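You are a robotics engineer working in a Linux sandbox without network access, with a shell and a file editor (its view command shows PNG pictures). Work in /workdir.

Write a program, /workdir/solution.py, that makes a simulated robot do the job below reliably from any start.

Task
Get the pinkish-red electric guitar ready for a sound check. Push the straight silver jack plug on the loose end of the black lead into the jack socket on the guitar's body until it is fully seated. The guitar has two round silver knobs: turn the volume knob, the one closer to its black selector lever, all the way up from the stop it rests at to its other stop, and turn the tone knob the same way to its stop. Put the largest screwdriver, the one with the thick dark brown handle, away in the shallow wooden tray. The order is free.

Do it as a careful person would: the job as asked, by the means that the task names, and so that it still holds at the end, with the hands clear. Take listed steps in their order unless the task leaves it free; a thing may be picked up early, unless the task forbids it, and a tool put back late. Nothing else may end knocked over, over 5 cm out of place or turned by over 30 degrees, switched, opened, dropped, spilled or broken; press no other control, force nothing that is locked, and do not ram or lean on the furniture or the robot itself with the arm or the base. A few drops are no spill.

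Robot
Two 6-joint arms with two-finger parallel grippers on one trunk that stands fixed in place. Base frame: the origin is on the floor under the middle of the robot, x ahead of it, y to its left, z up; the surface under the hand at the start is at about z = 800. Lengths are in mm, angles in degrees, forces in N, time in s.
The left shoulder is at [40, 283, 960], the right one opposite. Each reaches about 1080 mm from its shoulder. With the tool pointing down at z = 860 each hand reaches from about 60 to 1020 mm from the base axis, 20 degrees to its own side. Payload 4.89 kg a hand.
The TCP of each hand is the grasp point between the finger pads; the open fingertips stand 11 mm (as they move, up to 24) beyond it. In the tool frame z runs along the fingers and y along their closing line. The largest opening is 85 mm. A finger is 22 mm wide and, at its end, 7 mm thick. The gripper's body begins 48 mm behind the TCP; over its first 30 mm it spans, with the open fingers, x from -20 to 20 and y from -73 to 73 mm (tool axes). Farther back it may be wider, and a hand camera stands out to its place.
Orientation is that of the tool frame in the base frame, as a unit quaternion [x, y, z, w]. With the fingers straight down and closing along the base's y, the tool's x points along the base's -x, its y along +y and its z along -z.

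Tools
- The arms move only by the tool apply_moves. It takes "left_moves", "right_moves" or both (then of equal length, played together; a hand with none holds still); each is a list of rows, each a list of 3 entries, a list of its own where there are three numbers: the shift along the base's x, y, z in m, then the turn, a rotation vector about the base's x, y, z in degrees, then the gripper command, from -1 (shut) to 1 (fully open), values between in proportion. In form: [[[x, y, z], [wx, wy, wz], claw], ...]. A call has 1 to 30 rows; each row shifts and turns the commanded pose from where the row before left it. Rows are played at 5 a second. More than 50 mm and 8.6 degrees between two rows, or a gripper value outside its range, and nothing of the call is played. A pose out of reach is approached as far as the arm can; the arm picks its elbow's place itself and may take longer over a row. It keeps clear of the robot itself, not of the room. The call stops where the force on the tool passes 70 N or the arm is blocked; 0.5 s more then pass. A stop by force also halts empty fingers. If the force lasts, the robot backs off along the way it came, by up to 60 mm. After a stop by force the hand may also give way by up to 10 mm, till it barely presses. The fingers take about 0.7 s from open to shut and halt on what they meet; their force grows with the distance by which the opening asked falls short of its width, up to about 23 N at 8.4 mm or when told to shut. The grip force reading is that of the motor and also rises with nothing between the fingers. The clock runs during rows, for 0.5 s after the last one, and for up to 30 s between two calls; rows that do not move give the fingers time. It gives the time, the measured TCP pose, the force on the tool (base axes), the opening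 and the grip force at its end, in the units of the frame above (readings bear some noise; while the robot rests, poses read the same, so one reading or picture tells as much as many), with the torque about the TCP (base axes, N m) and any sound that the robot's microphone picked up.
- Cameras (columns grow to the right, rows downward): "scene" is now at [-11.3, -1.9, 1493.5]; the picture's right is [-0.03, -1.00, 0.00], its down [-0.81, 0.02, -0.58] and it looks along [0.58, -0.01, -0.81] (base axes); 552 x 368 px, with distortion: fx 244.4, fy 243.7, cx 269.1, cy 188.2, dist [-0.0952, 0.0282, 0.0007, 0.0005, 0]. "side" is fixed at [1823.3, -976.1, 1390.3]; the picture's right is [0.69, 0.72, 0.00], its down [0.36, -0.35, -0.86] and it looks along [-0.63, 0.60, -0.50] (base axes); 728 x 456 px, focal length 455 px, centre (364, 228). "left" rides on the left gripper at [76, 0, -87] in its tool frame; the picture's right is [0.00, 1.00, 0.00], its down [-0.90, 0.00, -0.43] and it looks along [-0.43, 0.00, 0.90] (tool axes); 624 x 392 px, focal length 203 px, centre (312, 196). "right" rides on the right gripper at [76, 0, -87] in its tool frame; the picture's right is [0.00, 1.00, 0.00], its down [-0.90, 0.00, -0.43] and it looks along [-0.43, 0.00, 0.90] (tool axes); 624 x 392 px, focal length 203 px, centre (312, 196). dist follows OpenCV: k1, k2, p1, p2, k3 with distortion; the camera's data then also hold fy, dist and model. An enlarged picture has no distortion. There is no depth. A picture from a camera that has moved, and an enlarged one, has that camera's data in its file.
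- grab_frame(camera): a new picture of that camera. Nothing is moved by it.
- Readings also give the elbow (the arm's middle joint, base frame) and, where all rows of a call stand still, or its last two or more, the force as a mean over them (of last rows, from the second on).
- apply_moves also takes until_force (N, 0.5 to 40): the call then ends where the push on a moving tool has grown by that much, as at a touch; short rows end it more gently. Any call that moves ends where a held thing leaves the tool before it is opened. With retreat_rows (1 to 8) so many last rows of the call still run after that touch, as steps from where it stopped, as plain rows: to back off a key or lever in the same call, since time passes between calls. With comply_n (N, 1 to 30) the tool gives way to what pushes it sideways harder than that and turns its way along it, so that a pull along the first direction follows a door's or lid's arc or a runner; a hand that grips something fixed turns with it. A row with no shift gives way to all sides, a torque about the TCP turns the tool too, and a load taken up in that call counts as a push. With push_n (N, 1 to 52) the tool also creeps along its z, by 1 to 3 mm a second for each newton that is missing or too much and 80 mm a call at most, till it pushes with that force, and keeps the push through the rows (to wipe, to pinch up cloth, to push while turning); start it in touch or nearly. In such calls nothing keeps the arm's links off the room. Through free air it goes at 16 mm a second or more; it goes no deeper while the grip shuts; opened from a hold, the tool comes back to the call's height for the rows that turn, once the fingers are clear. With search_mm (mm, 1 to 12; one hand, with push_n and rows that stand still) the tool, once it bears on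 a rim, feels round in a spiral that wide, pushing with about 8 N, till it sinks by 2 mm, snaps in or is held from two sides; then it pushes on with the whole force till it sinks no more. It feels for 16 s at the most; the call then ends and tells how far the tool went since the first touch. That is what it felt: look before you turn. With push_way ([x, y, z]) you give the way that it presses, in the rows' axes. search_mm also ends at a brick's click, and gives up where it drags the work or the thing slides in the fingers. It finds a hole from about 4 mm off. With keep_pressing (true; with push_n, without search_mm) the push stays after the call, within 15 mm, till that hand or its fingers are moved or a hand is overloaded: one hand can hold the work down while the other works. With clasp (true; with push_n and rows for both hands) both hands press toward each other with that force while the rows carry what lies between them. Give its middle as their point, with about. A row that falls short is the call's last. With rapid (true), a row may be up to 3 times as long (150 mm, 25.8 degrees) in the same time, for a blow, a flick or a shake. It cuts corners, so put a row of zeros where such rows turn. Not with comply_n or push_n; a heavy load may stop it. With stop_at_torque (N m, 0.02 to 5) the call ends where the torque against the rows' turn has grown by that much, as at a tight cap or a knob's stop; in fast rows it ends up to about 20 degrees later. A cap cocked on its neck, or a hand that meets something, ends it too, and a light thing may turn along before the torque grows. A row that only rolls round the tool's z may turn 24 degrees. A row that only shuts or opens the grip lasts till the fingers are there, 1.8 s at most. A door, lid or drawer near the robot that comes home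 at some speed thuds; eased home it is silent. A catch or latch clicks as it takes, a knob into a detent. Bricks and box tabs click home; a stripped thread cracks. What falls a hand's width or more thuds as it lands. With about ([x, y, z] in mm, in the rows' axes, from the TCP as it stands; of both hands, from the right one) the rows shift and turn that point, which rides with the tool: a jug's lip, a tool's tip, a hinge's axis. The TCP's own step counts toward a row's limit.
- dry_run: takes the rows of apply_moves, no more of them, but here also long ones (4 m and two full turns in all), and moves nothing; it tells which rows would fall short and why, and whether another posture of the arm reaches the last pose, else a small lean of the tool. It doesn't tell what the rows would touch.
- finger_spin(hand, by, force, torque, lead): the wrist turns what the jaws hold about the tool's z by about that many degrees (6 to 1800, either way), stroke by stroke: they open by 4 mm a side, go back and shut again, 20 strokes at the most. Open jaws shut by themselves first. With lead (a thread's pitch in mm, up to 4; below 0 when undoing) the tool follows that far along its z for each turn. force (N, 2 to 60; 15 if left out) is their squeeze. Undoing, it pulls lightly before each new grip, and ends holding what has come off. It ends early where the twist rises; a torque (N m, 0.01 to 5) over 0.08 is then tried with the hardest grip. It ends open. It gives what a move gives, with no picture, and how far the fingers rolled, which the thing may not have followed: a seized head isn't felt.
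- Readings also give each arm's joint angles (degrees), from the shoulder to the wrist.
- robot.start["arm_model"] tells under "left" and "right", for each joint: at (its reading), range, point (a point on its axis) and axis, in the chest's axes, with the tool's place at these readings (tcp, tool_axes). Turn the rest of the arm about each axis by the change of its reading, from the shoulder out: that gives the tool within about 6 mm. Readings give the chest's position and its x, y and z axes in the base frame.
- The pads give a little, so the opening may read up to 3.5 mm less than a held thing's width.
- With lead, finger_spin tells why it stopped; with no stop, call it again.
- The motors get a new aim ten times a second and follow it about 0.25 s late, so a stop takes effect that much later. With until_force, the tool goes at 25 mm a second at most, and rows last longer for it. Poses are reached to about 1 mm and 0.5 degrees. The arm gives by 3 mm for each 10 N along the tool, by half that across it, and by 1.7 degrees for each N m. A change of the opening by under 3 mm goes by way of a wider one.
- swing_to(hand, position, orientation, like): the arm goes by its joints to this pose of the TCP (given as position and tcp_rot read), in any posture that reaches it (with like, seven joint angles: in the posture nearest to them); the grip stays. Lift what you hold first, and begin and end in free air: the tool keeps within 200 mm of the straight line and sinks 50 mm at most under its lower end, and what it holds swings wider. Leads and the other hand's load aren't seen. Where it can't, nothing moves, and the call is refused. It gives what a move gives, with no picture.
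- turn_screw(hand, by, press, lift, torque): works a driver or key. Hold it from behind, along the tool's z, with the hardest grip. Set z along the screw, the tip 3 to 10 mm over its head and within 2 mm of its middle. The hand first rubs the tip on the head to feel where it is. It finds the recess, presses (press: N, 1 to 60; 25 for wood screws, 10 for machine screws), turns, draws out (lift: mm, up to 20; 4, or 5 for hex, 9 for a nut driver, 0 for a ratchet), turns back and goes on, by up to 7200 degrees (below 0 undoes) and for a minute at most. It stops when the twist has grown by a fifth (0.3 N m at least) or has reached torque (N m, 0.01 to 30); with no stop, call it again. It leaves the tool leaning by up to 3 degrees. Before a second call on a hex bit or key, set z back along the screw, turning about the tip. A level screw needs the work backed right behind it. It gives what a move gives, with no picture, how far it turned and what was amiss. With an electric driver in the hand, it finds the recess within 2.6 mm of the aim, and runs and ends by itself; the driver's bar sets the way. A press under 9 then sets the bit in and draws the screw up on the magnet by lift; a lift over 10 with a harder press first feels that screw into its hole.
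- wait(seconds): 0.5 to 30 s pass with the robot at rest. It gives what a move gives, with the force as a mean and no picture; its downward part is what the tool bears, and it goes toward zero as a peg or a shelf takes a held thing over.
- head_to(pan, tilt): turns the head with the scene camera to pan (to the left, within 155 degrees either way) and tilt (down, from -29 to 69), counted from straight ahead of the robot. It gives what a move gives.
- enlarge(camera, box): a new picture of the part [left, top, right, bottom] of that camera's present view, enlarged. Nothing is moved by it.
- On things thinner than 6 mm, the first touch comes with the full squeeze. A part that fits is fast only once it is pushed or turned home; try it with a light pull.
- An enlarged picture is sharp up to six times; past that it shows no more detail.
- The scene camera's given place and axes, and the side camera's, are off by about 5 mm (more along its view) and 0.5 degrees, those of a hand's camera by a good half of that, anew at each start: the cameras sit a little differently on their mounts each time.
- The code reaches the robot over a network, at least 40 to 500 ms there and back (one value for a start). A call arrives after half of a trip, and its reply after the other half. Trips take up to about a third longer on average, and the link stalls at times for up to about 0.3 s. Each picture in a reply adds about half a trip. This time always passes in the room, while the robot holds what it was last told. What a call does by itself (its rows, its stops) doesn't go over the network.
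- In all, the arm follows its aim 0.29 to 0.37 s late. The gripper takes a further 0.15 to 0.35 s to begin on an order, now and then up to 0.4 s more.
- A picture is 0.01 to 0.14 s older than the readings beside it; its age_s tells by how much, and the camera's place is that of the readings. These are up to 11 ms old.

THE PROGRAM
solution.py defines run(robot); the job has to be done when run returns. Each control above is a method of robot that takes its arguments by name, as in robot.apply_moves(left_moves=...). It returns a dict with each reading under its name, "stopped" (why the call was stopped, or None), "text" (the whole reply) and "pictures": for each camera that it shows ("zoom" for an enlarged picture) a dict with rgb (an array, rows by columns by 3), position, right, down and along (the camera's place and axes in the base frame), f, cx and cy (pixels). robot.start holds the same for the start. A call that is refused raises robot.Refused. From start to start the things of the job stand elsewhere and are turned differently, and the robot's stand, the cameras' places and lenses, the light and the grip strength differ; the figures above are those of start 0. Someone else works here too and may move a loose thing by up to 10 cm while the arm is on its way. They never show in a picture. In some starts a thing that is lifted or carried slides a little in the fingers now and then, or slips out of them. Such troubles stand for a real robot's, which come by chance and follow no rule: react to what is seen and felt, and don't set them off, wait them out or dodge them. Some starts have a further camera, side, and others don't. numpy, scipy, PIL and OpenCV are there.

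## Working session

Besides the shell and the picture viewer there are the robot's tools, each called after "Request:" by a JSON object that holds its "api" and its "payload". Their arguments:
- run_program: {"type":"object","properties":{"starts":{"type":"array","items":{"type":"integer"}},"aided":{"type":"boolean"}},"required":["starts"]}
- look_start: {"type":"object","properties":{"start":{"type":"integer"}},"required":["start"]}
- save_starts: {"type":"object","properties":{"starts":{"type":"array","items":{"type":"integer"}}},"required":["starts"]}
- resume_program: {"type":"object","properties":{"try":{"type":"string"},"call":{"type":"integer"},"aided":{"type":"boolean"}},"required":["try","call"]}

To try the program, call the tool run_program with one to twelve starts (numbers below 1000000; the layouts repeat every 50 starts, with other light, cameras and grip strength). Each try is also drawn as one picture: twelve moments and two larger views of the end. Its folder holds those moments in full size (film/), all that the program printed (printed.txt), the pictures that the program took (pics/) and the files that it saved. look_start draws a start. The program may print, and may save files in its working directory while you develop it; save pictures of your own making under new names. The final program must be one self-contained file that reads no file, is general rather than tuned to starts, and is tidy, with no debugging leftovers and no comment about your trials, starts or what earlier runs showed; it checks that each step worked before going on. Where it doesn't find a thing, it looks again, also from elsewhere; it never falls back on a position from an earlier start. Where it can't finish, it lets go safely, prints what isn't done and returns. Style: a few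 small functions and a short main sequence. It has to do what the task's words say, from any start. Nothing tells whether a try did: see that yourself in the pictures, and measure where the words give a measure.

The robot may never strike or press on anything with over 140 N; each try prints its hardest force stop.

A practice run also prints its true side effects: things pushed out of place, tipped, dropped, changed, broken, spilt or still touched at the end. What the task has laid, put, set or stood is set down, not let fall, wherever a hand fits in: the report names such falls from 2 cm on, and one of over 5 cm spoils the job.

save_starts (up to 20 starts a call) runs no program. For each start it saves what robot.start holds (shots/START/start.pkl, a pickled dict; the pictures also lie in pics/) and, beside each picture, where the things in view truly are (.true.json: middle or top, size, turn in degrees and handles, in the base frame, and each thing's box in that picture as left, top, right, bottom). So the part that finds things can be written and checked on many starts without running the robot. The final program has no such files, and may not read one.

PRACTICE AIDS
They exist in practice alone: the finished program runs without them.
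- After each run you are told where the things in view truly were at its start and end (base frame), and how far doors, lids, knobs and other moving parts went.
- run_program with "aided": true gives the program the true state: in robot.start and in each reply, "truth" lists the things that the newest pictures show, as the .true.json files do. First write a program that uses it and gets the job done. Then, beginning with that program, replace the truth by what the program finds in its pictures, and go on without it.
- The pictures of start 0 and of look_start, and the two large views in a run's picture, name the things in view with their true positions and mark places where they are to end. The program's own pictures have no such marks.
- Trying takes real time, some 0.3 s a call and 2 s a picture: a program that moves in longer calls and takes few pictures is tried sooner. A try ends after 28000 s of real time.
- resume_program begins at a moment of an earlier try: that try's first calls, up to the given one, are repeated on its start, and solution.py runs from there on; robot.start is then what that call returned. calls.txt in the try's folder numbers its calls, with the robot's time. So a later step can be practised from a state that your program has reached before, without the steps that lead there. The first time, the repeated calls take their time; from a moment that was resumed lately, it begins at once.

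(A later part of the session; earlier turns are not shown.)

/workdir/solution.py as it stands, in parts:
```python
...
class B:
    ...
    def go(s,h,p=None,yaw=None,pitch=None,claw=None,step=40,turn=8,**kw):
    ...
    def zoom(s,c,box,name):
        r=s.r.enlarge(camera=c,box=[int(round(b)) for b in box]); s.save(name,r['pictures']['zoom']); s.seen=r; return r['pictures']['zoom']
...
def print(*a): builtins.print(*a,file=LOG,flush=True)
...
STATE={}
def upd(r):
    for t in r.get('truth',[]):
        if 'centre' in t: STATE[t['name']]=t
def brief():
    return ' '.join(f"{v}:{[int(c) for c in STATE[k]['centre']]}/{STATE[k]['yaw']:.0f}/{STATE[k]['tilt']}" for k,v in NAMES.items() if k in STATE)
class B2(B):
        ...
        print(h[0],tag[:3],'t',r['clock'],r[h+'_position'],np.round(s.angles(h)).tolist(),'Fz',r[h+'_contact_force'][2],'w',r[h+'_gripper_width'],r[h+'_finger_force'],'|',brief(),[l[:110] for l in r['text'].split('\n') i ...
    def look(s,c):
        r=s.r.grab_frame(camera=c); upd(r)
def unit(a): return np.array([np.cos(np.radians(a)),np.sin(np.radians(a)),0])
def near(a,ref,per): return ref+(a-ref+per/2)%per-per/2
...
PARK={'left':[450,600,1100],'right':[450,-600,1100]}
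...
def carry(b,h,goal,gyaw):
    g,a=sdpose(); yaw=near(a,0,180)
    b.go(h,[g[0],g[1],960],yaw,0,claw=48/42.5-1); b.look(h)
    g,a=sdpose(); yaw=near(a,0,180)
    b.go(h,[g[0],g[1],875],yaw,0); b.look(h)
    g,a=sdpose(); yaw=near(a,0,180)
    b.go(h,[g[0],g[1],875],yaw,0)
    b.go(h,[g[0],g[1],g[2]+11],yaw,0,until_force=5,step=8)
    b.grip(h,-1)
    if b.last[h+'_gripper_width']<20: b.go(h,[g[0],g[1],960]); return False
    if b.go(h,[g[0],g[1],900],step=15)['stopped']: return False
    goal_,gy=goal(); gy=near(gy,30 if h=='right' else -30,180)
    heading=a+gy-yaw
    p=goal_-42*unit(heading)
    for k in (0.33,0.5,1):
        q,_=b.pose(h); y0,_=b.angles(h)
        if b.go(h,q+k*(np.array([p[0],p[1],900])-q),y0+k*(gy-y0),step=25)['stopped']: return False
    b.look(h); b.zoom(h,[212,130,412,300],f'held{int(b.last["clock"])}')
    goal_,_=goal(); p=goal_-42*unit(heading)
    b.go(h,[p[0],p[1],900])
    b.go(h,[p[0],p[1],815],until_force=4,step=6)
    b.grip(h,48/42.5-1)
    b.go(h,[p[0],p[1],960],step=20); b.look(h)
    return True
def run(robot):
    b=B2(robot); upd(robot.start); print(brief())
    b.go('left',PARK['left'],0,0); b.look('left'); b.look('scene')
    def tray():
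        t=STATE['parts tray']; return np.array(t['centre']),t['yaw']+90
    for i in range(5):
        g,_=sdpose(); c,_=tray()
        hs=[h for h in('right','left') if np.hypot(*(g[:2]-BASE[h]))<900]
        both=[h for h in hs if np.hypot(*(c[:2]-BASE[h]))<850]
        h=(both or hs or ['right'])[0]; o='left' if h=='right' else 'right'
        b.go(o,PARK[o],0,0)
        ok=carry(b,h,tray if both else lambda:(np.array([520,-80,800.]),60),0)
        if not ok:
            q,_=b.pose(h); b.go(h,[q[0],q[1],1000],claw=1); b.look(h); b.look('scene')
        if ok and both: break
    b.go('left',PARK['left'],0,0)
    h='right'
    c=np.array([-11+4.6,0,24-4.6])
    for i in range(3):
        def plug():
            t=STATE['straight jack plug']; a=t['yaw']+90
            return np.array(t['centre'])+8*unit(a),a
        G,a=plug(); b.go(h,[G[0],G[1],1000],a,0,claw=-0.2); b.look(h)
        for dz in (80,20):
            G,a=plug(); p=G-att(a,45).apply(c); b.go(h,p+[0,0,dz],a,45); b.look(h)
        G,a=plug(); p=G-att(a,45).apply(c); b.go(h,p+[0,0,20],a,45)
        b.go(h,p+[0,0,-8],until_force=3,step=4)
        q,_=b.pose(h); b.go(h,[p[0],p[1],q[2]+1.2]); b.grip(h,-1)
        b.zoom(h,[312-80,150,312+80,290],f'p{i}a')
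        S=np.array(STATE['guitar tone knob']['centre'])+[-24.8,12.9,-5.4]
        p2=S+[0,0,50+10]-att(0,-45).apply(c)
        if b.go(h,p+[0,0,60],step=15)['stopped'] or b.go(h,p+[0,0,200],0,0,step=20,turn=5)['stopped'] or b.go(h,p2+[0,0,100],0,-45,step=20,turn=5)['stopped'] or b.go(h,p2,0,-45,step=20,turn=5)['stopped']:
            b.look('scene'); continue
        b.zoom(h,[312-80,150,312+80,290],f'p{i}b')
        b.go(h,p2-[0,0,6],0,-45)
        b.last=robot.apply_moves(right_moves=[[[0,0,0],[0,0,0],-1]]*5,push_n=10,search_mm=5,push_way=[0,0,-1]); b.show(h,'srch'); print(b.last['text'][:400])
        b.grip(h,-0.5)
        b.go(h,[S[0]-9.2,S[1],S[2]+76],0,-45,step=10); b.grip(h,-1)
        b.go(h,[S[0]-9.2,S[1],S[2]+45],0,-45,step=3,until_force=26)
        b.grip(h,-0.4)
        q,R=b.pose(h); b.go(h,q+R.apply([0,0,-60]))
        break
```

```bash
cd /workdir/runs; for s in 1 2 4 5 6 7 8; do echo == $s $(grep -m1 "gri" 009_start$s/log.txt | cut -c1-90); grep -E "left|slip|felt|search|sank|heard" 009_start$s/log.txt | grep -v "^left" | sed 's/.*gtr:[^ ]* [^ ]* [^ ]*//' | cut -c1-260; done; echo; cut -c1-230 009_start7/log.txt | sed 's/gtr:[^ ]* [^ ]* [^ ]*//; s/tray:[^ ]* [^ ]* [^ ]*//' | sed -n '5,48p' | grep -v "^left\|^right"
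```

```text
== 1 r gri t 14.2 [832.0, -235.8, 828.3] [24.0, -0.0] Fz 1.3 w 33.3 30.6 | plug:[602, -300, 806
 ['stopped in row 14 (left hand): the force on the tool changed by as much as was asked; the commanded pose now l']
 ['the right tool went since the first touch: [-0.1, 0.4, -6.8]', 'stopped in row 5 (right hand): it sank and bears again, or is held from two sides; the commanded pose is now t']
 ['heard: snap']
== 2 r gri t 14.6 [881.8, -284.3, 828.5] [24.0, 0.0] Fz -0.2 w 33.2 36.8 | plug:[652, -350, 806
 ['stopped in row 14 (left hand): the force on the tool changed by as much as was asked; the commanded pose now l']
 ['heard: snap']
== 4 r gri t 15.3 [831.0, -285.9, 830.7] [24.0, -0.0] Fz 0.1 w 33.6 33.3 | plug:[602, -350, 806
 ['stopped in row 14 (left hand): the force on the tool changed by as much as was asked; the commanded pose now l']
 ['the right tool went since the first touch: [-0.3, 0.2, -6.1]', 'stopped in row 5 (right hand): it sank and bears again, or is held from two sides; the commanded pose is now t']
 ['heard: snap', 'stopped in row 11 (right hand): the force on the tool changed by as much as was asked; the commanded pose now ']
== 5 r gri t 15.6 [832.4, -236.7, 828.2] [24.0, 0.0] Fz 0.4 w 33.3 37.3 | plug:[602, -300, 806]
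 ['stopped in row 14 (left hand): the force on the tool changed by as much as was asked; the commanded pose now l']
 ['the right tool went since the first touch: [-0.3, 0.3, -7.1]', 'stopped in row 5 (right hand): it sank and bears again, or is held from two sides; the commanded pose is now t']
 ['heard: snap', 'stopped in row 11 (right hand): the force on the tool changed by as much as was asked; the commanded pose now ']
== 6 r gri t 14.1 [781.5, -234.6, 826.6] [24.0, 0.0] Fz -0.1 w 32.9 41.0 | plug:[552, -300, 806
 ['the right tool went since the first touch: [-0.1, 0.2, -7.4]', 'stopped in row 5 (right hand): it sank and bears again, or is held from two sides; the commanded pose is now t']
 ['heard: snap', 'stopped in row 11 (right hand): the force on the tool changed by as much as was asked; the commanded pose now ']
== 7 r gri t 13.0 [782.4, -334.7, 828.2] [24.0, -0.0] Fz -0.1 w 33.3 28.9 | plug:[552, -400, 80
 ['stopped in row 7 (right hand): the held thing left the tool; the commanded pose is now the measured one']
 ['the right tool went since the first touch: [-0.7, 0.2, -7.0]', 'stopped in row 5 (right hand): it sank and bears again, or is held from two sides; the commanded pose is now t']
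 ['heard: snap']
== 8 r gri t 15.9 [831.3, -284.2, 828.8] [24.0, 0.0] Fz 0.6 w 33.1 30.7 | plug:[602, -350, 806]
 ['stopped in row 14 (left hand): the force on the tool changed by as much as was asked; the commanded pose now l']
 ['the right tool went since the first touch: [-0.7, 0.1, -7.0]', 'stopped in row 5 (right hand): it sank and bears again, or is held from two sides; the commanded pose is now t']
 ['heard: snap']

r go  t 8.2 [780.7, -335.6, 875.1] [24.0, 0.0] Fz 0.4 w 48.4 0.1 | plug:[552, -400, 806]/-90/90 sd:[820, -318, 817]/24/13   []
r go  t 9.1 [782.3, -334.8, 875.4] [24.0, 0.0] Fz 0.0 w 48.4 0.1 | plug:[552, -400, 806]/-90/90 sd:[820, -318, 817]/24/13   []
r go  t 11.7 [782.4, -334.7, 828.2] [24.0, -0.0] Fz -0.4 w 48.1 0.2 | plug:[552, -400, 806]/-90/90 sd:[820, -318, 817]/24/13   []
r gri t 13.0 [782.4, -334.7, 828.2] [24.0, -0.0] Fz -0.1 w 33.3 28.9 | plug:[552, -400, 806]/-90/90 sd:[820, -318, 817]/24/12   []
r go  t 14.7 [781.2, -335.9, 900.7] [24.0, -0.0] Fz -1.0 w 33.3 29.6 | plug:[552, -400, 806]/-90/90 sd:[819, -319, 889]/24/12   []
r go  t 17.1 [668.3, -203.6, 900.3] [46.0, -0.0] Fz 0.2 w 0.1 22.1 | plug:[552, -400, 806]/-90/90 sd:[755, -241, 833]/35/15   ['stopped in row 7 (right hand): the held thing lef
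r go  t 18.4 [666.7, -203.7, 1000.3] [46.0, -0.0] Fz 0.5 w 85.2 0.0 | plug:[552, -400, 806]/-90/90 sd:[755, -241, 833]/35/15   []
l go  t 19.4 [450.5, 600.6, 1099.3] [0.0, 0.0] Fz -0.4 w 85.1 0.0 | plug:[552, -400, 806]/-90/90 sd:[755, -241, 833]/35/15   []
r go  t 21.0 [721.7, -264.6, 960.0] [35.0, -0.0] Fz -0.6 w 48.0 0.0 | plug:[552, -400, 806]/-90/90 sd:[755, -241, 833]/35/15   []
r go  t 22.4 [720.2, -264.9, 875.0] [35.0, 0.0] Fz -0.3 w 48.0 0.0 | plug:[552, -400, 806]/-90/90 sd:[755, -241, 833]/35/15   []
r go  t 23.4 [721.2, -265.3, 874.8] [35.0, 0.0] Fz -0.4 w 48.0 0.0 | plug:[552, -400, 806]/-90/90 sd:[755, -241, 833]/35/15   []
r go  t 25.3 [720.5, -265.2, 844.5] [35.0, -0.0] Fz 0.5 w 48.0 0.0 | plug:[552, -400, 806]/-90/90 sd:[755, -241, 833]/35/15   []
r gri t 27.2 [720.5, -265.3, 844.5] [35.0, -0.0] Fz 0.1 w 33.6 28.5 | plug:[552, -400, 806]/-90/90 sd:[755, -241, 833]/35/15   []
r go  t 28.8 [720.0, -265.4, 899.6] [35.0, -0.0] Fz -0.9 w 33.6 28.9 | plug:[552, -400, 806]/-90/90 sd:[755, -241, 888]/35/15   []
r go  t 30.6 [626.6, -155.4, 899.4] [53.0, -0.0] Fz -1.0 w 33.6 28.9 | plug:[552, -400, 806]/-90/90 sd:[652, -122, 888]/53/15   []
r go  t 32.6 [529.1, -46.0, 900.1] [72.0, -0.0] Fz -1.3 w 33.6 28.9 | plug:[552, -400, 806]/-90/90 sd:[542, -6, 889]/72/15   []
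r go  t 34.5 [435.8, 65.5, 900.3] [90.0, -0.0] Fz -0.8 w 33.6 28.3 | plug:[552, -400, 806]/-90/90 sd:[435, 107, 889]/90/15   []
r go  t 35.6 [436.2, 65.2, 900.5] [90.0, -0.0] Fz -1.3 w 33.6 28.8 | plug:[552, -400, 806]/-90/90 sd:[436, 107, 889]/90/15   []
r go  t 39.2 [434.6, 65.7, 840.1] [90.0, -0.0] Fz 1.3 w 33.6 29.1 | plug:[552, -400, 806]/-90/90 sd:[435, 108, 821]/90/12   ['stopped in row 13 (right hand): the force on the to
r gri t 40.7 [434.5, 64.5, 840.0] [90.0, -0.0] Fz -0.5 w 48.1 0.1 | plug:[552, -400, 806]/-90/90 sd:[435, 108, 821]/90/13   []
r go  t 42.8 [435.6, 66.0, 959.7] [90.0, -0.0] Fz -0.2 w 48.1 0.0 | plug:[552, -400, 806]/-90/90 sd:[435, 108, 821]/90/13   []
l go  t 43.7 [450.1, 599.3, 1100.6] [0.0, 0.0] Fz -0.4 w 85.1 0.0 | plug:[552, -400, 806]/-90/90 sd:[435, 108, 821]/90/13   []
r go  t 47.0 [558.9, -401.8, 999.5] [0.0, 0.0] Fz 0.6 w 33.9 0.0 | plug:[552, -400, 806]/-90/90 sd:[435, 108, 821]/90/13   []
r go  t 49.0 [569.9, -399.4, 904.7] [0.0, 45.0] Fz 0.7 w 33.9 0.0 | plug:[552, -400, 806]/-90/90 sd:[435, 108, 821]/90/13   []
r go  t 50.2 [569.2, -400.6, 843.7] [0.0, 45.0] Fz -0.1 w 33.9 0.0 | plug:[552, -400, 806]/-90/90 sd:[435, 108, 821]/90/13   []
r go  t 51.2 [569.3, -399.4, 844.8] [-0.0, 45.0] Fz 0.1 w 33.9 0.1 | plug:[552, -400, 806]/-90/90 sd:[435, 108, 821]/90/13   []
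r go  t 53.4 [569.5, -399.7, 824.1] [-0.0, 45.0] Fz 1.0 w 33.9 0.0 | plug:[552, -400, 806]/-90/90 sd:[435, 108, 821]/90/13   ['stopped in row 8 (right hand): the force on the to
r go  t 54.3 [568.3, -399.6, 825.1] [-0.0, 45.0] Fz -0.5 w 33.9 0.0 | plug:[552, -400, 806]/-90/90 sd:[435, 108, 821]/90/13   []
r gri t 55.8 [568.1, -400.5, 825.1] [-0.0, 45.0] Fz -0.1 w 12.7 29.0 | plug:[552, -400, 807]/-90/90 sd:[435, 108, 821]/90/13   []
r go  t 57.4 [570.5, -400.4, 884.3] [-0.0, 45.0] Fz -0.3 w 12.7 28.0 | plug:[554, -400, 866]/-90/90 sd:[435, 108, 821]/90/13   []
r go  t 59.9 [569.5, -399.8, 1024.1] [0.0, 0.0] Fz -0.4 w 12.7 28.8 | plug:[571, -400, 1000]/-91/46 sd:[435, 108, 821]/90/13   []
r go  t 64.0 [625.7, -69.4, 1017.2] [-0.0, -45.0] Fz -1.4 w 12.7 28.7 | plug:[644, -70, 1001]/-92/1 sd:[435, 108, 821]/90/13   []
r go  t 65.9 [627.7, -70.7, 916.9] [-0.0, -45.0] Fz 0.1 w 12.7 28.4 | plug:[646, -71, 900]/-92/1 sd:[435, 108, 821]/90/13   []
r go  t 66.9 [627.1, -69.5, 911.3] [-0.0, -45.0] Fz -1.0 w 12.7 28.1 | plug:[645, -70, 895]/-91/1 sd:[435, 108, 821]/90/13   []
r src t 71.0 [626.6, -69.9, 885.6] [-0.0, -46.0] Fz 0.0 w 12.7 28.8 | plug:[645, -70, 869]/-91/1 sd:[435, 108, 821]/90/13   ['the right tool went since the first touch: [-0.7, 0
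clock: 71.0
```

```bash
cd /workdir; cat > dev/colors.py <<'E'
import pickle,json,glob,os,numpy as np,cv2
def truth(s):
    T={}
    for f in glob.glob(f'shots/{s}/pics/*.true.json'):
        for t in json.load(open(f))['things']: T.setdefault(t['name'],{}).update(t)
    return T
def proj(p,P):
    d=np.asarray(P,float)-p['position']; z=d@p['along']; x=d@p['right']/z; y=d@p['down']/z
    if 'dist' in p:
        r=x*x+y*y; k=1+p['dist'][0]*r+p['dist'][1]*r*r; x=x*k; y=y*k
    return np.stack([p['cx']+p['f']*x,p['cy']+p['f']*y],-1)
def u(a): return np.array([np.cos(np.radians(a)),np.sin(np.radians(a)),0])
R={}
for s in range(35):
    d=pickle.load(open(f'shots/{s}/start.pkl','rb')); T=truth(s)
    k=np.array(T['guitar tone knob']['centre']); sd=np.array(T['large screwdriver']['centre']); tr=np.array(T['parts tray']['top']); ty=T['parts tray']['yaw']
    g=np.random.default_rng(0).uniform(-1,1,(200,2))
    for c in('scene','right','left'):
        p=d['pictures'][c]
        S={'bench':k+[-170,-130,-53]+np.c_[g*40,0*g[:,0]],'pink':k+[60,130,-8]+np.c_[g*25,0*g[:,0]],'handle':sd-u(24)*(60+30*g[:,:1])+u(114)*6*g[:,1:],
           'floor':tr+np.c_[g*50,0*g[:,0]],'rim':tr+[0,0,36]+u(ty)*91*np.sign(g[:,:1])+u(ty+90)*120*g[:,1:]}
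        for n,P in S.items():
            uv=proj(p,P).round().astype(int); ok=(uv[:,0]>=0)&(uv[:,0]<p['rgb'].shape[1])&(uv[:,1]>=0)&(uv[:,1]<(368 if c=='scene' else 225))
            if n=='handle' and c=='right': ok=(uv[:,1]<330)&(abs(uv[:,0]-312)<60)
            if ok.sum()<100: continue
            m=np.median(p['rgb'][uv[ok,1],uv[ok,0]],0)+1
            R.setdefault((n,c),[]).append([m.mean(),np.log(m[0]/m[1]),np.log(m[1]/m[2])])
for k in sorted(R):
    a=np.array(R[k]); print(k,len(a),*[np.percentile(a[:,i],[3,50,97]).round(2) for i in range(3)])
print([ (pickle.load(open(f'shots/{s}/start.pkl','rb'))['pictures']['scene']['f'],pickle.load(open(f'shots/{s}/start.pkl','rb'))['pictures']['right']['f']) for s in range(0,35,3)])
print([pickle.load(open(f'shots/{s}/start.pkl','rb'))['pictures']['scene']['position'].tolist() for s in range(0,35,5)])
for s in range(0,35,5):
    d=pickle.load(open(f'shots/{s}/start.pkl','rb')); print((d['pictures']['right']['position']-d['right_position']).round(1),d['pictures']['right']['along'],d['pictures']['right']['rgb'].shape)
E
python3 dev/colors.py
```

```text
('bench', 'left') 35 [119.58 151.5  197.7 ] [0.11 0.18 0.23] [0.19 0.26 0.33]
('bench', 'right') 35 [130.91 157.33 186.98] [0.13 0.18 0.23] [0.21 0.26 0.32]
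('bench', 'scene') 35 [133.69 157.83 181.82] [0.13 0.18 0.23] [0.19 0.27 0.33]
('floor', 'left') 34 [124.53 155.92 201.02] [0.14 0.19 0.24] [0.2  0.28 0.36]
('floor', 'right') 14 [132.87 159.42 191.38] [0.16 0.18 0.28] [0.25 0.31 0.35]
('floor', 'scene') 35 [134.07 164.   188.29] [0.14 0.18 0.24] [0.18 0.27 0.33]
('handle', 'left') 2 [127.37 146.25 165.13] [0.14 0.15 0.15] [0.18 0.19 0.2 ]
('handle', 'right') 34 [ 62.88  83.08 112.86] [0.13 0.2  0.31] [-0.    0.06  0.1 ]
('handle', 'scene') 35 [ 49.82  84.   118.89] [0.1  0.21 0.36] [0.   0.11 0.29]
('pink', 'left') 2 [105.26 114.58 123.9 ] [1.02 1.02 1.03] [-0.2  -0.18 -0.16]
('pink', 'right') 6 [111.19 121.   141.32] [0.78 0.83 0.89] [-0.19 -0.13 -0.11]
('pink', 'scene') 35 [ 87.48 118.33 138.82] [0.87 0.93 1.03] [-0.26 -0.18 -0.13]
('rim', 'left') 33 [ 64.29 124.   170.21] [0.14 0.22 0.33] [0.17 0.28 0.39]
('rim', 'right') 7 [ 79.63 122.5  185.7 ] [0.19 0.26 0.32] [0.2  0.29 0.42]
('rim', 'scene') 35 [ 59.01 110.5  174.49] [0.14 0.26 0.38] [0.18 0.3  0.46]
[(244.4, 202.9), (307.3, 202.9), (299.6, 202.9), (295.6, 202.9), (306.1, 202.9), (252.1, 202.9), (278.8, 202.9), (270.1, 202.9), (265.1, 202.9), (293.9, 202.9), (296.4, 202.9), (233.0, 202.9)]
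[[-11.3, -1.9, 1493.5], [-13.3, 16.5, 1493.4], [-5.0, 7.8, 1502.5], [-9.4, -5.8, 1496.0], [-1.2, -13.4, 1510.1], [-8.1, 3.1, 1497.5], [-3.7, -2.0, 1504.0]]
[-75.4   0.5  87.7] [ 0.4302  0.0011 -0.9028] (392, 624, 3)
[-75.5  -0.7  87.7] [ 4.298e-01 -2.000e-04 -9.029e-01] (392, 624, 3)
[-76.7   0.6  87.9] [ 0.4301  0.0015 -0.9027] (392, 624, 3)
[-75.3   0.1  87.8] [ 0.4306 -0.0013 -0.9025] (392, 624, 3)
[-76.8  -0.7  87.7] [ 4.291e-01  3.000e-04 -9.033e-01] (392, 624, 3)
[-75.2  -0.4  87.7] [ 4.313e-01 -8.000e-04 -9.022e-01] (392, 624, 3)
[-76.6  -1.   87.7] [ 0.4321  0.0018 -0.9018] (392, 624, 3)
```

```bash
cd /workdir; python3 - <<'E'
s=open('solution.py').read()
s=s.replace("""        if 'centre' in t: STATE[t['name']]=t""","""        if 'centre' in t: STATE[t['name']]=t
        elif 'top' in t: STATE[t['name']]=dict(t,centre=[t['top'][0],t['top'][1],820],tilt=0)""")
s=s.replace("""        r=s.r.grab_frame(camera=c); upd(r)
""","""        r=s.r.grab_frame(camera=c); upd(r); s.keep(tag,r['pictures'][c]); return r['pictures'][c]
    def keep(s,tag,pic):
        if tag: s.n+=1; pickle.dump((pic,dict(STATE)),open(f'd{s.n:02d}_{tag}.pkl','wb'))
    def tile(s,c,box,tag):
        r=s.r.enlarge(camera=c,box=[int(v) for v in box]); upd(r); s.keep(tag,r['pictures']['zoom'])
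""").replace("def look(s,c):","def look(s,c,tag=None):")
s=s.replace("b.go(h,[g[0],g[1],960],yaw,0,claw=48/42.5-1); b.look(h)","b.go(h,[g[0],g[1],960],yaw,0,claw=1); b.look(h,'sd')")
s=s.replace("b.go(h,[g[0],g[1],875],yaw,0); b.look(h)","b.go(h,[g[0],g[1],875],yaw,0,claw=48/42.5-1); b.look(h,'sdlow')")
s=s.replace("b.look(h); b.zoom(h,[212,130,412,300],f'held{int(b.last[\"clock\"])}')","b.look(h,'held')")
s=s.replace("b.go(h,[p[0],p[1],960],step=20); b.look(h)","b.go(h,[p[0],p[1],990],step=20); b.look(h,'laid')")
s=s.replace("b.look('left'); b.look('scene')","""b.go('right',PARK['right'],0,0)
    robot.head_to(pan=0,tilt=47); pic=b.look('scene')
    for y in(-300,0,330):
        uv=proj(pic,[[x,y+dy,800] for x in(330,1080) for dy in(-330,330)]); lo=np.maximum(uv.min(0),0); hi=np.minimum(uv.max(0),[552,368])
        b.tile('scene',[*lo,*hi],'tile')""")
s=s.replace("b.go(h,[q[0],q[1],1000],claw=1); b.look(h); b.look('scene')","b.go(h,[q[0],q[1],1000],claw=1); b.look(h,'lost'); b.look('scene')")
s=s.replace("""    c=np.array([-11+4.6,0,24-4.6])
""","""    c=np.array([-11+4.6,0,24-4.6])
    K=np.array(STATE['guitar tone knob']['centre'])
    for yaw in(150,-30):
        b.go(h,[K[0],K[1],930],yaw,0,claw=1); pic=b.look(h,'ctl'); u,v=proj(pic,K); b.tile(h,[u-90,v-70,u+90,v+70],'ctlz')
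""")
s=s.replace("b.go(h,[G[0],G[1],1000],a,0,claw=-0.2); b.look(h)","b.go(h,[G[0]+40,G[1],900],a,0,claw=-0.2); b.look(h,'plug')")
s=s.replace("b.go(h,p+[0,0,dz],a,45); b.look(h)","b.go(h,p+[0,0,dz],a,45); b.look(h,f'plug{dz}')")
s=s.replace("b.zoom(h,[312-80,150,312+80,290],f'p{i}a')","b.tile(h,[232,150,392,290],'grip')")
s=s.replace("b.zoom(h,[312-80,150,312+80,290],f'p{i}b')","""b.tile(h,[232,150,392,290],'over')
        b.go('left',[S[0],S[1]+170,980],-90,-30,claw=1); pic=b.look('left'); u,v=proj(pic,S+[0,0,45]); b.tile('left',[u-70,v-50,u+70,v+50],'leftview')""")
s=s.replace("b.look('scene'); continue","b.go(h,PARK[h],0,0,claw=1); pic=b.look('scene','plost'); continue")
s=s.replace("S[2]+45]","S[2]+38]")
open('solution.py','w').write(s); open('dev/aided1.py','w').write(s)
E
```

```text
(no output)
```

Request:
{"api": "run_program", "payload": {"starts": [3,9,10,11,12,13,14,15,16,17,18,19], "aided": true}}

```text
start 3: the program ran to its end; ended at 122 s after 77 calls; force stops 0; side effects: none; picture: runs/010_start3/film.png
truly, at the start (base frame, mm): straight jack plug middle [602.0, -300.0, 806.0], turned -90.0 degrees; electric guitar middle [1116.0, -98.0, 829.0], turned -30.0 degrees; guitar volume knob middle [748.0, 1.0, 853.0], turned to 0.0 degrees (shut 0.0, open 300.0); guitar tone knob middle [720.0, 17.0, 853.0], turned to 150.0 degrees (shut 0.0, open 300.0); large screwdriver middle [870.0, -218.0, 817.0], turned 24.0 degrees; parts tray top [455.0, 378.0, 804.0], turned 88.0 degrees; bit case clasp middle [774.0, -298.0, 815.0], turned to -0.0 degrees (shut 90.0, open 0.0); narrow slotted bit middle [712.0, -398.0, 807.0], turned -107.0 degrees; bit case lid middle [761.0, -341.0, 805.0], turned to 0.0 degrees (shut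 180.0, open 0.0); small cross-head bit middle [726.0, -403.0, 807.0], turned -107.0 degrees; pickup selector switch middle [778.0, -13.0, 858.0], turned to -28.0 degrees (shut -28.0, open 28.0); wide slotted bit middle [741.0, -407.0, 807.0], turned -107.0 degrees; bit case middle [740.0, -409.0, 809.0], turned -107.0 degrees; large cross-head bit middle [755.0, -412.0, 807.0], turned -107.0 degrees; diagonal pliers middle [843.0, -278.0, 805.0], turned -131.0 degrees; hex bit middle [769.0, -416.0, 807.0], turned -107.0 degrees
truly, at the end (base frame, mm): straight jack plug middle [695.0, 29.0, 856.0], turned -91.0 degrees; electric guitar middle [1116.0, -98.0, 829.0], turned -30.0 degrees; guitar volume knob middle [748.0, 1.0, 853.0], turned to 0.0 degrees (shut 0.0, open 300.0); guitar tone knob middle [720.0, 17.0, 853.0], turned to 150.0 degrees (shut 0.0, open 300.0); large screwdriver middle [455.0, 380.0, 821.0], turned -2.0 degrees; parts tray top [455.0, 378.0, 804.0], turned 88.0 degrees; pickup selector switch middle [778.0, -13.0, 858.0], turned to -28.0 degrees (shut -28.0, open 28.0); neck pickup middle [947.0, -3.0, 848.0], slid to -0.0 (shut -3.0, open 2.0); parts tray middle [455.0, 378.0, 820.0], turned 88.0 degrees; hex key middle [494.0, 425.0, 806.0], turned 92.0 degrees; bit case clasp middle [774.0, -298.0, 815.0], turned to -0.0 degrees (shut 90.0, open 0.0); diagonal pliers middle [843.0, -278.0, 805.0], turned -131.0 degrees; bit case lid middle [761.0, -341.0, 805.0], turned to 0.0 degrees (shut 180.0, open 0.0); diagonal pliers handle middle [860.0, -307.0, 805.0], turned to 0.0 degrees (shut 0.0, open -24.0); ash test board middle [740.0, 620.0, 821.0], turned 0.0 degrees
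truly, parts that move: guitar volume knob turns from 0 (shut) to 300 (open) degrees: 0 at the start, 0 to 0 on the way, 0 at the end; guitar tone knob turns from 0 (shut) to 300 (open) degrees: 150 at the start, 150 to 150 on the way, 150 at the end; bit case clasp turns from 90 (shut) to 0 (open) degrees: -0 at the start, -0 to -0 on the way, -0 at the end; bit case lid turns from 180 (shut) to 0 (open) degrees: 0 at the start, 0 to 0 on the way, 0 at the end; pickup selector switch turns from -28 (shut) to 28 (open) degrees: -28 at the start, -28 to -28 on the way, -28 at the end; diagonal pliers handle turns from 0 (shut) to -24 (open) degrees: 0 at the start, 0 to 0 on the way, 0 at the end; tuner key slides from 0 (shut) to 2 (open) mm: -0 at the start, -0 to -0 on the way, -0 at the end; neck pickup slides from -3 (shut) to 2 (open) mm: -0 at the start, -0 to -0 on the way, -0 at the end

start 9: the program ran to its end; ended at 159 s after 103 calls; force stops 0; side effects: none; picture: runs/010_start9/film.png
truly, at the start (base frame, mm): straight jack plug middle [602.0, -300.0, 806.0], turned -90.0 degrees; electric guitar middle [1116.0, -98.0, 829.0], turned -30.0 degrees; guitar volume knob middle [748.0, 1.0, 853.0], turned to 0.0 degrees (shut 0.0, open 300.0); guitar tone knob middle [720.0, 17.0, 853.0], turned to 150.0 degrees (shut 0.0, open 300.0); large screwdriver middle [870.0, -218.0, 817.0], turned 24.0 degrees; parts tray top [577.0, 416.0, 804.0], turned -93.0 degrees; bit case clasp middle [774.0, -298.0, 815.0], turned to -0.0 degrees (shut 90.0, open 0.0); hex key middle [536.0, 370.0, 806.0], turned -90.0 degrees; narrow slotted bit middle [712.0, -398.0, 807.0], turned -107.0 degrees; bit case lid middle [761.0, -341.0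, 805.0], turned to 0.0 degrees (shut 180.0, open 0.0); small cross-head bit middle [726.0, -403.0, 807.0], turned -107.0 degrees; wide slotted bit middle [741.0, -407.0, 807.0], turned -107.0 degrees; bit case middle [740.0, -409.0, 809.0], turned -107.0 degrees; parts tray middle [577.0, 416.0, 820.0], turned -93.0 degrees; large cross-head bit middle [755.0, -412.0, 807.0], turned -107.0 degrees; diagonal pliers middle [843.0, -278.0, 805.0], turned -131.0 degrees
truly, at the end (base frame, mm): straight jack plug middle [716.0, 75.0, 849.0], turned -124.0 degrees; electric guitar middle [1116.0, -98.0, 829.0], turned -30.0 degrees; guitar volume knob middle [748.0, 1.0, 853.0], turned to 0.0 degrees (shut 0.0, open 300.0); guitar tone knob middle [720.0, 17.0, 853.0], turned to 150.0 degrees (shut 0.0, open 300.0); large screwdriver middle [577.0, 415.0, 821.0], turned -2.0 degrees; parts tray top [577.0, 416.0, 804.0], turned -93.0 degrees; pickup selector switch middle [778.0, -13.0, 858.0], turned to -28.0 degrees (shut -28.0, open 28.0); hex key middle [536.0, 370.0, 806.0], turned -90.0 degrees; parts tray middle [577.0, 416.0, 820.0], turned -93.0 degrees; neck pickup middle [947.0, -3.0, 848.0], slid to -0.0 (shut -3.0, open 2.0); bit case clasp middle [774.0, -298.0, 815.0], turned to -0.0 degrees (shut 90.0, open 0.0); diagonal pliers middle [843.0, -278.0, 805.0], turned -131.0 degrees; bit case lid middle [761.0, -341.0, 805.0], turned to 0.0 degrees (shut 180.0, open 0.0); diagonal pliers handle middle [860.0, -307.0, 805.0], turned to 0.0 degrees (shut 0.0, open -24.0); narrow slotted bit middle [712.0, -398.0, 807.0], turned -107.0 degrees; guitar tuner middle [989.0, -234.0, 808.0], turned -60.0 degrees
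truly, parts that move: guitar volume knob turns from 0 (shut) to 300 (open) degrees: 0 at the start, 0 to 0 on the way, 0 at the end; guitar tone knob turns from 0 (shut) to 300 (open) degrees: 150 at the start, 150 to 150 on the way, 150 at the end; bit case clasp turns from 90 (shut) to 0 (open) degrees: -0 at the start, -0 to -0 on the way, -0 at the end; bit case lid turns from 180 (shut) to 0 (open) degrees: 0 at the start, 0 to 0 on the way, 0 at the end; diagonal pliers handle turns from 0 (shut) to -24 (open) degrees: 0 at the start, 0 to 0 on the way, 0 at the end; tuner key slides from 0 (shut) to 2 (open) mm: -0 at the start, -0 to -0 on the way, -0 at the end; pickup selector switch turns from -28 (shut) to 28 (open) degrees: -28 at the start, -28 to -28 on the way, -28 at the end; neck pickup slides from -3 (shut) to 2 (open) mm: -0 at the start, -0 to -0 on the way, -0 at the end

start 10: the program ran to its end; ended at 123 s after 77 calls; force stops 0; side effects: none; picture: runs/010_start10/film.png
truly, at the start (base frame, mm): straight jack plug middle [652.0, -400.0, 806.0], turned -90.0 degrees; electric guitar middle [1166.0, -198.0, 829.0], turned -30.0 degrees; guitar volume knob middle [798.0, -99.0, 853.0], turned to 0.0 degrees (shut 0.0, open 300.0); guitar tone knob middle [770.0, -83.0, 853.0], turned to 150.0 degrees (shut 0.0, open 300.0); large screwdriver middle [920.0, -318.0, 817.0], turned 24.0 degrees; parts tray top [516.0, 373.0, 804.0], turned 2.0 degrees; hex key middle [565.0, 336.0, 806.0], turned 5.0 degrees; parts tray middle [516.0, 373.0, 820.0], turned 2.0 degrees
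truly, at the end (base frame, mm): straight jack plug middle [745.0, -70.0, 856.0], turned -84.0 degrees; electric guitar middle [1166.0, -198.0, 829.0], turned -30.0 degrees; guitar volume knob middle [798.0, -99.0, 853.0], turned to 0.0 degrees (shut 0.0, open 300.0); guitar tone knob middle [770.0, -83.0, 853.0], turned to 150.0 degrees (shut 0.0, open 300.0); large screwdriver middle [514.0, 374.0, 821.0], turned -87.0 degrees; parts tray top [516.0, 373.0, 804.0], turned 2.0 degrees; pickup selector switch middle [828.0, -113.0, 858.0], turned to -28.0 degrees (shut -28.0, open 28.0); neck pickup middle [997.0, -103.0, 848.0], slid to -0.0 (shut -3.0, open 2.0); hex key middle [565.0, 336.0, 806.0], turned 5.0 degrees; bit case clasp middle [824.0, -398.0, 815.0], turned to -0.0 degrees (shut 90.0, open 0.0); diagonal pliers middle [893.0, -378.0, 805.0], turned -131.0 degrees; parts tray middle [516.0, 373.0, 820.0], turned 2.0 degrees; bit case lid middle [811.0, -441.0, 805.0], turned to 0.0 degrees (shut 180.0, open 0.0); diagonal pliers handle middle [910.0, -407.0, 805.0], turned to 0.0 degrees (shut 0.0, open -24.0)
truly, parts that move: guitar volume knob turns from 0 (shut) to 300 (open) degrees: 0 at the start, 0 to 0 on the way, 0 at the end; guitar tone knob turns from 0 (shut) to 300 (open) degrees: 150 at the start, 150 to 150 on the way, 150 at the end; bit case clasp turns from 90 (shut) to 0 (open) degrees: -0 at the start, -0 to -0 on the way, -0 at the end; diagonal pliers handle turns from 0 (shut) to -24 (open) degrees: 0 at the start, 0 to 0 on the way, 0 at the end; bit case lid turns from 180 (shut) to 0 (open) degrees: 0 at the start, 0 to 0 on the way, 0 at the end; pickup selector switch turns from -28 (shut) to 28 (open) degrees: -28 at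 the start, -28 to -28 on the way, -28 at the end; neck pickup slides from -3 (shut) to 2 (open) mm: -0 at the start, -0 to -0 on the way, -0 at the end

start 11: the program ran to its end; ended at 113 s after 59 calls; force stops 0; side effects: none; picture: runs/010_start11/film.png
truly, at the start (base frame, mm): straight jack plug middle [602.0, -350.0, 806.0], turned -90.0 degrees; electric guitar middle [1116.0, -148.0, 829.0], turned -30.0 degrees; guitar volume knob middle [748.0, -49.0, 853.0], turned to 0.0 degrees (shut 0.0, open 300.0); guitar tone knob middle [720.0, -33.0, 853.0], turned to 150.0 degrees (shut 0.0, open 300.0); large screwdriver middle [870.0, -268.0, 817.0], turned 24.0 degrees; parts tray top [465.0, 287.0, 804.0], turned -89.0 degrees; parts tray middle [465.0, 287.0, 820.0], turned -89.0 degrees; hex key middle [428.0, 238.0, 806.0], turned -86.0 degrees; narrow slotted bit middle [712.0, -448.0, 807.0], turned -107.0 degrees; small cross-head bit middle [726.0, -453.0, 807.0], turned -107.0 degrees; bit case clasp middle [774.0, -348.0, 815.0], turned to -0.0 degrees (shut 90.0, open 0.0); wide slotted bit middle [740.0, -457.0, 807.0], turned -107.0 degrees; bit case lid middle [761.0, -391.0, 805.0], turned to 0.0 degrees (shut 180.0, open 0.0); bit case middle [740.0, -459.0, 809.0], turned -107.0 degrees
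truly, at the end (base frame, mm): straight jack plug middle [695.0, -21.0, 856.0], turned -88.0 degrees; electric guitar middle [1116.0, -148.0, 829.0], turned -30.0 degrees; guitar volume knob middle [748.0, -49.0, 853.0], turned to 0.0 degrees (shut 0.0, open 300.0); guitar tone knob middle [720.0, -33.0, 853.0], turned to 150.0 degrees (shut 0.0, open 300.0); large screwdriver middle [467.0, 286.0, 821.0], turned 1.0 degrees; parts tray top [465.0, 287.0, 804.0], turned -89.0 degrees; pickup selector switch middle [778.0, -63.0, 858.0], turned to -28.0 degrees (shut -28.0, open 28.0); parts tray middle [465.0, 287.0, 820.0], turned -89.0 degrees; hex key middle [428.0, 238.0, 806.0], turned -86.0 degrees; neck pickup middle [947.0, -53.0, 848.0], slid to -0.0 (shut -3.0, open 2.0); bit case clasp middle [774.0, -348.0, 815.0], turned to -0.0 degrees (shut 90.0, open 0.0); diagonal pliers middle [842.0, -328.0, 805.0], turned -131.0 degrees; bit case lid middle [761.0, -391.0, 805.0], turned to 0.0 degrees (shut 180.0, open 0.0); diagonal pliers handle middle [860.0, -357.0, 805.0], turned to 0.0 degrees (shut 0.0, open -24.0)
truly, parts that move: guitar volume knob turns from 0 (shut) to 300 (open) degrees: 0 at the start, 0 to 0 on the way, 0 at the end; guitar tone knob turns from 0 (shut) to 300 (open) degrees: 150 at the start, 150 to 150 on the way, 150 at the end; bit case clasp turns from 90 (shut) to 0 (open) degrees: -0 at the start, -0 to -0 on the way, -0 at the end; bit case lid turns from 180 (shut) to 0 (open) degrees: 0 at the start, 0 to 0 on the way, 0 at the end; diagonal pliers handle turns from 0 (shut) to -24 (open) degrees: 0 at the start, 0 to 0 on the way, 0 at the end; tuner key slides from 0 (shut) to 2 (open) mm: -0 at the start, -0 to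 -0 on the way, -0 at the end; pickup selector switch turns from -28 (shut) to 28 (open) degrees: -28 at the start, -28 to -28 on the way, -28 at the end; neck pickup slides from -3 (shut) to 2 (open) mm: -0 at the start, -0 to -0 on the way, -0 at the end

start 12: the program ran to its end; ended at 109 s after 59 calls; force stops 0; side effects: none; picture: runs/010_start12/film.png
truly, at the start (base frame, mm): straight jack plug middle [652.0, -350.0, 806.0], turned -90.0 degrees; electric guitar middle [1166.0, -148.0, 829.0], turned -30.0 degrees; guitar volume knob middle [798.0, -49.0, 853.0], turned to 0.0 degrees (shut 0.0, open 300.0); guitar tone knob middle [770.0, -33.0, 853.0], turned to 150.0 degrees (shut 0.0, open 300.0); large screwdriver middle [920.0, -268.0, 817.0], turned 24.0 degrees; parts tray top [545.0, 123.0, 804.0], turned -4.0 degrees; parts tray middle [545.0, 123.0, 820.0], turned -4.0 degrees; hex key middle [590.0, 82.0, 806.0], turned 0.0 degrees; narrow slotted bit middle [762.0, -448.0, 807.0], turned -107.0 degrees; small cross-head bit middle [776.0, -453.0, 807.0], turned -107.0 degrees; wide slotted bit middle [791.0, -457.0, 807.0], turned -107.0 degrees; bit case middle [790.0, -459.0, 809.0], turned -107.0 degrees; bit case lid middle [811.0, -391.0, 805.0], turned to 0.0 degrees (shut 180.0, open 0.0); bit case clasp middle [824.0, -348.0, 815.0], turned to -0.0 degrees (shut 90.0, open 0.0); large cross-head bit middle [805.0, -461.0, 807.0], turned -107.0 degrees
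truly, at the end (base frame, mm): straight jack plug middle [745.0, -20.0, 856.0], turned -87.0 degrees; electric guitar middle [1166.0, -148.0, 829.0], turned -30.0 degrees; guitar volume knob middle [798.0, -49.0, 853.0], turned to 0.0 degrees (shut 0.0, open 300.0); guitar tone knob middle [770.0, -33.0, 853.0], turned to 150.0 degrees (shut 0.0, open 300.0); large screwdriver middle [545.0, 124.0, 821.0], turned 86.0 degrees; parts tray top [545.0, 123.0, 804.0], turned -4.0 degrees; pickup selector switch middle [828.0, -63.0, 858.0], turned to -28.0 degrees (shut -28.0, open 28.0); hex key middle [590.0, 82.0, 806.0], turned 0.0 degrees; parts tray middle [545.0, 123.0, 820.0], turned -4.0 degrees; neck pickup middle [997.0, -53.0, 848.0], slid to -0.0 (shut -3.0, open 2.0); bit case clasp middle [824.0, -348.0, 815.0], turned to -0.0 degrees (shut 90.0, open 0.0); diagonal pliers middle [893.0, -328.0, 805.0], turned -131.0 degrees; bit case lid middle [811.0, -391.0, 805.0], turned to 0.0 degrees (shut 180.0, open 0.0); diagonal pliers handle middle [910.0, -357.0, 805.0], turned to 0.0 degrees (shut 0.0, open -24.0)
truly, parts that move: guitar volume knob turns from 0 (shut) to 300 (open) degrees: 0 at the start, 0 to 0 on the way, 0 at the end; guitar tone knob turns from 0 (shut) to 300 (open) degrees: 150 at the start, 150 to 150 on the way, 150 at the end; bit case lid turns from 180 (shut) to 0 (open) degrees: 0 at the start, 0 to 0 on the way, 0 at the end; bit case clasp turns from 90 (shut) to 0 (open) degrees: -0 at the start, -0 to -0 on the way, -0 at the end; diagonal pliers handle turns from 0 (shut) to -24 (open) degrees: 0 at the start, 0 to 0 on the way, 0 at the end; tuner key slides from 0 (shut) to 2 (open) mm: -0 at the start, -0 to -0 on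 the way, -0 at the end; pickup selector switch turns from -28 (shut) to 28 (open) degrees: -28 at the start, -28 to -28 on the way, -28 at the end; neck pickup slides from -3 (shut) to 2 (open) mm: -0 at the start, -0 to -0 on the way, -0 at the end

start 13: the program ran to its end; ended at 145 s after 77 calls; force stops 0; side effects: none; picture: runs/010_start13/film.png
truly, at the start (base frame, mm): straight jack plug middle [602.0, -300.0, 806.0], turned -90.0 degrees; electric guitar middle [1116.0, -98.0, 829.0], turned -30.0 degrees; guitar volume knob middle [748.0, 1.0, 853.0], turned to 0.0 degrees (shut 0.0, open 300.0); guitar tone knob middle [720.0, 17.0, 853.0], turned to 150.0 degrees (shut 0.0, open 300.0); large screwdriver middle [870.0, -218.0, 817.0], turned 24.0 degrees; parts tray top [456.0, 407.0, 804.0], turned 92.0 degrees; parts tray middle [456.0, 407.0, 820.0], turned 92.0 degrees; bit case clasp middle [774.0, -298.0, 815.0], turned to -0.0 degrees (shut 90.0, open 0.0); narrow slotted bit middle [712.0, -398.0, 807.0], turned -107.0 degrees; bit case lid middle [761.0, -341.0, 805.0], turned to 0.0 degrees (shut 180.0, open 0.0); hex key middle [492.0, 456.0, 806.0], turned 95.0 degrees; small cross-head bit middle [726.0, -403.0, 807.0], turned -107.0 degrees; wide slotted bit middle [741.0, -407.0, 807.0], turned -107.0 degrees; bit case middle [740.0, -409.0, 809.0], turned -107.0 degrees; large cross-head bit middle [755.0, -412.0, 807.0], turned -107.0 degrees; diagonal pliers middle [843.0, -278.0, 805.0], turned -131.0 degrees
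truly, at the end (base frame, mm): straight jack plug middle [695.0, 29.0, 856.0], turned -74.0 degrees; electric guitar middle [1116.0, -98.0, 829.0], turned -30.0 degrees; guitar volume knob middle [748.0, 1.0, 853.0], turned to 0.0 degrees (shut 0.0, open 300.0); guitar tone knob middle [720.0, 17.0, 853.0], turned to 150.0 degrees (shut 0.0, open 300.0); large screwdriver middle [455.0, 408.0, 821.0], turned 2.0 degrees; parts tray top [456.0, 407.0, 804.0], turned 92.0 degrees; pickup selector switch middle [778.0, -13.0, 858.0], turned to -28.0 degrees (shut -28.0, open 28.0); neck pickup middle [947.0, -3.0, 848.0], slid to -0.0 (shut -3.0, open 2.0); parts tray middle [456.0, 407.0, 820.0], turned 92.0 degrees; bit case clasp middle [774.0, -298.0, 815.0], turned to -0.0 degrees (shut 90.0, open 0.0); hex key middle [492.0, 456.0, 806.0], turned 95.0 degrees; diagonal pliers middle [843.0, -278.0, 805.0], turned -131.0 degrees; bit case lid middle [761.0, -341.0, 805.0], turned to 0.0 degrees (shut 180.0, open 0.0); diagonal pliers handle middle [860.0, -307.0, 805.0], turned to 0.0 degrees (shut 0.0, open -24.0)
truly, parts that move: guitar volume knob turns from 0 (shut) to 300 (open) degrees: 0 at the start, 0 to 0 on the way, 0 at the end; guitar tone knob turns from 0 (shut) to 300 (open) degrees: 150 at the start, 150 to 150 on the way, 150 at the end; bit case clasp turns from 90 (shut) to 0 (open) degrees: -0 at the start, -0 to -0 on the way, -0 at the end; bit case lid turns from 180 (shut) to 0 (open) degrees: 0 at the start, 0 to 0 on the way, 0 at the end; diagonal pliers handle turns from 0 (shut) to -24 (open) degrees: 0 at the start, 0 to 0 on the way, 0 at the end; tuner key slides from 0 (shut) to 2 (open) mm: -0 at the start, -0 to -0 on the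 way, -0 at the end; pickup selector switch turns from -28 (shut) to 28 (open) degrees: -28 at the start, -28 to -28 on the way, -28 at the end; neck pickup slides from -3 (shut) to 2 (open) mm: -0 at the start, -0 to -0 on the way, -0 at the end

start 14: the program ran to its end; ended at 128 s after 77 calls; force stops 0; side effects: none; picture: runs/010_start14/film.png
truly, at the start (base frame, mm): straight jack plug middle [602.0, -300.0, 806.0], turned -90.0 degrees; electric guitar middle [1116.0, -98.0, 829.0], turned -30.0 degrees; guitar volume knob middle [748.0, 1.0, 853.0], turned to 0.0 degrees (shut 0.0, open 300.0); guitar tone knob middle [720.0, 17.0, 853.0], turned to 150.0 degrees (shut 0.0, open 300.0); large screwdriver middle [870.0, -218.0, 817.0], turned 24.0 degrees; parts tray top [512.0, 459.0, 804.0], turned 175.0 degrees; parts tray middle [512.0, 459.0, 820.0], turned 175.0 degrees; pickup selector switch middle [778.0, -13.0, 858.0], turned to -28.0 degrees (shut -28.0, open 28.0); bit case clasp middle [774.0, -298.0, 815.0], turned to -0.0 degrees (shut 90.0, open 0.0); hex key middle [468.0, 501.0, 806.0], turned 178.0 degrees; bit case lid middle [761.0, -341.0, 805.0], turned to 0.0 degrees (shut 180.0, open 0.0); narrow slotted bit middle [712.0, -398.0, 807.0], turned -107.0 degrees; small cross-head bit middle [726.0, -403.0, 807.0], turned -107.0 degrees; wide slotted bit middle [741.0, -407.0, 807.0], turned -107.0 degrees; bit case middle [740.0, -409.0, 809.0], turned -107.0 degrees; diagonal pliers middle [843.0, -278.0, 805.0], turned -131.0 degrees
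truly, at the end (base frame, mm): straight jack plug middle [695.0, 30.0, 856.0], turned -92.0 degrees; electric guitar middle [1116.0, -98.0, 829.0], turned -30.0 degrees; guitar volume knob middle [748.0, 1.0, 853.0], turned to 0.0 degrees (shut 0.0, open 300.0); guitar tone knob middle [720.0, 17.0, 853.0], turned to 150.0 degrees (shut 0.0, open 300.0); large screwdriver middle [511.0, 460.0, 821.0], turned -95.0 degrees; parts tray top [512.0, 459.0, 804.0], turned 175.0 degrees; pickup selector switch middle [778.0, -13.0, 858.0], turned to -28.0 degrees (shut -28.0, open 28.0); neck pickup middle [947.0, -3.0, 848.0], slid to -0.0 (shut -3.0, open 2.0); parts tray middle [512.0, 459.0, 820.0], turned 175.0 degrees; bit case clasp middle [774.0, -298.0, 815.0], turned to -0.0 degrees (shut 90.0, open 0.0); diagonal pliers middle [843.0, -278.0, 805.0], turned -131.0 degrees; hex key middle [468.0, 501.0, 806.0], turned 178.0 degrees; bit case lid middle [761.0, -341.0, 805.0], turned to 0.0 degrees (shut 180.0, open 0.0); diagonal pliers handle middle [860.0, -307.0, 805.0], turned to 0.0 degrees (shut 0.0, open -24.0)
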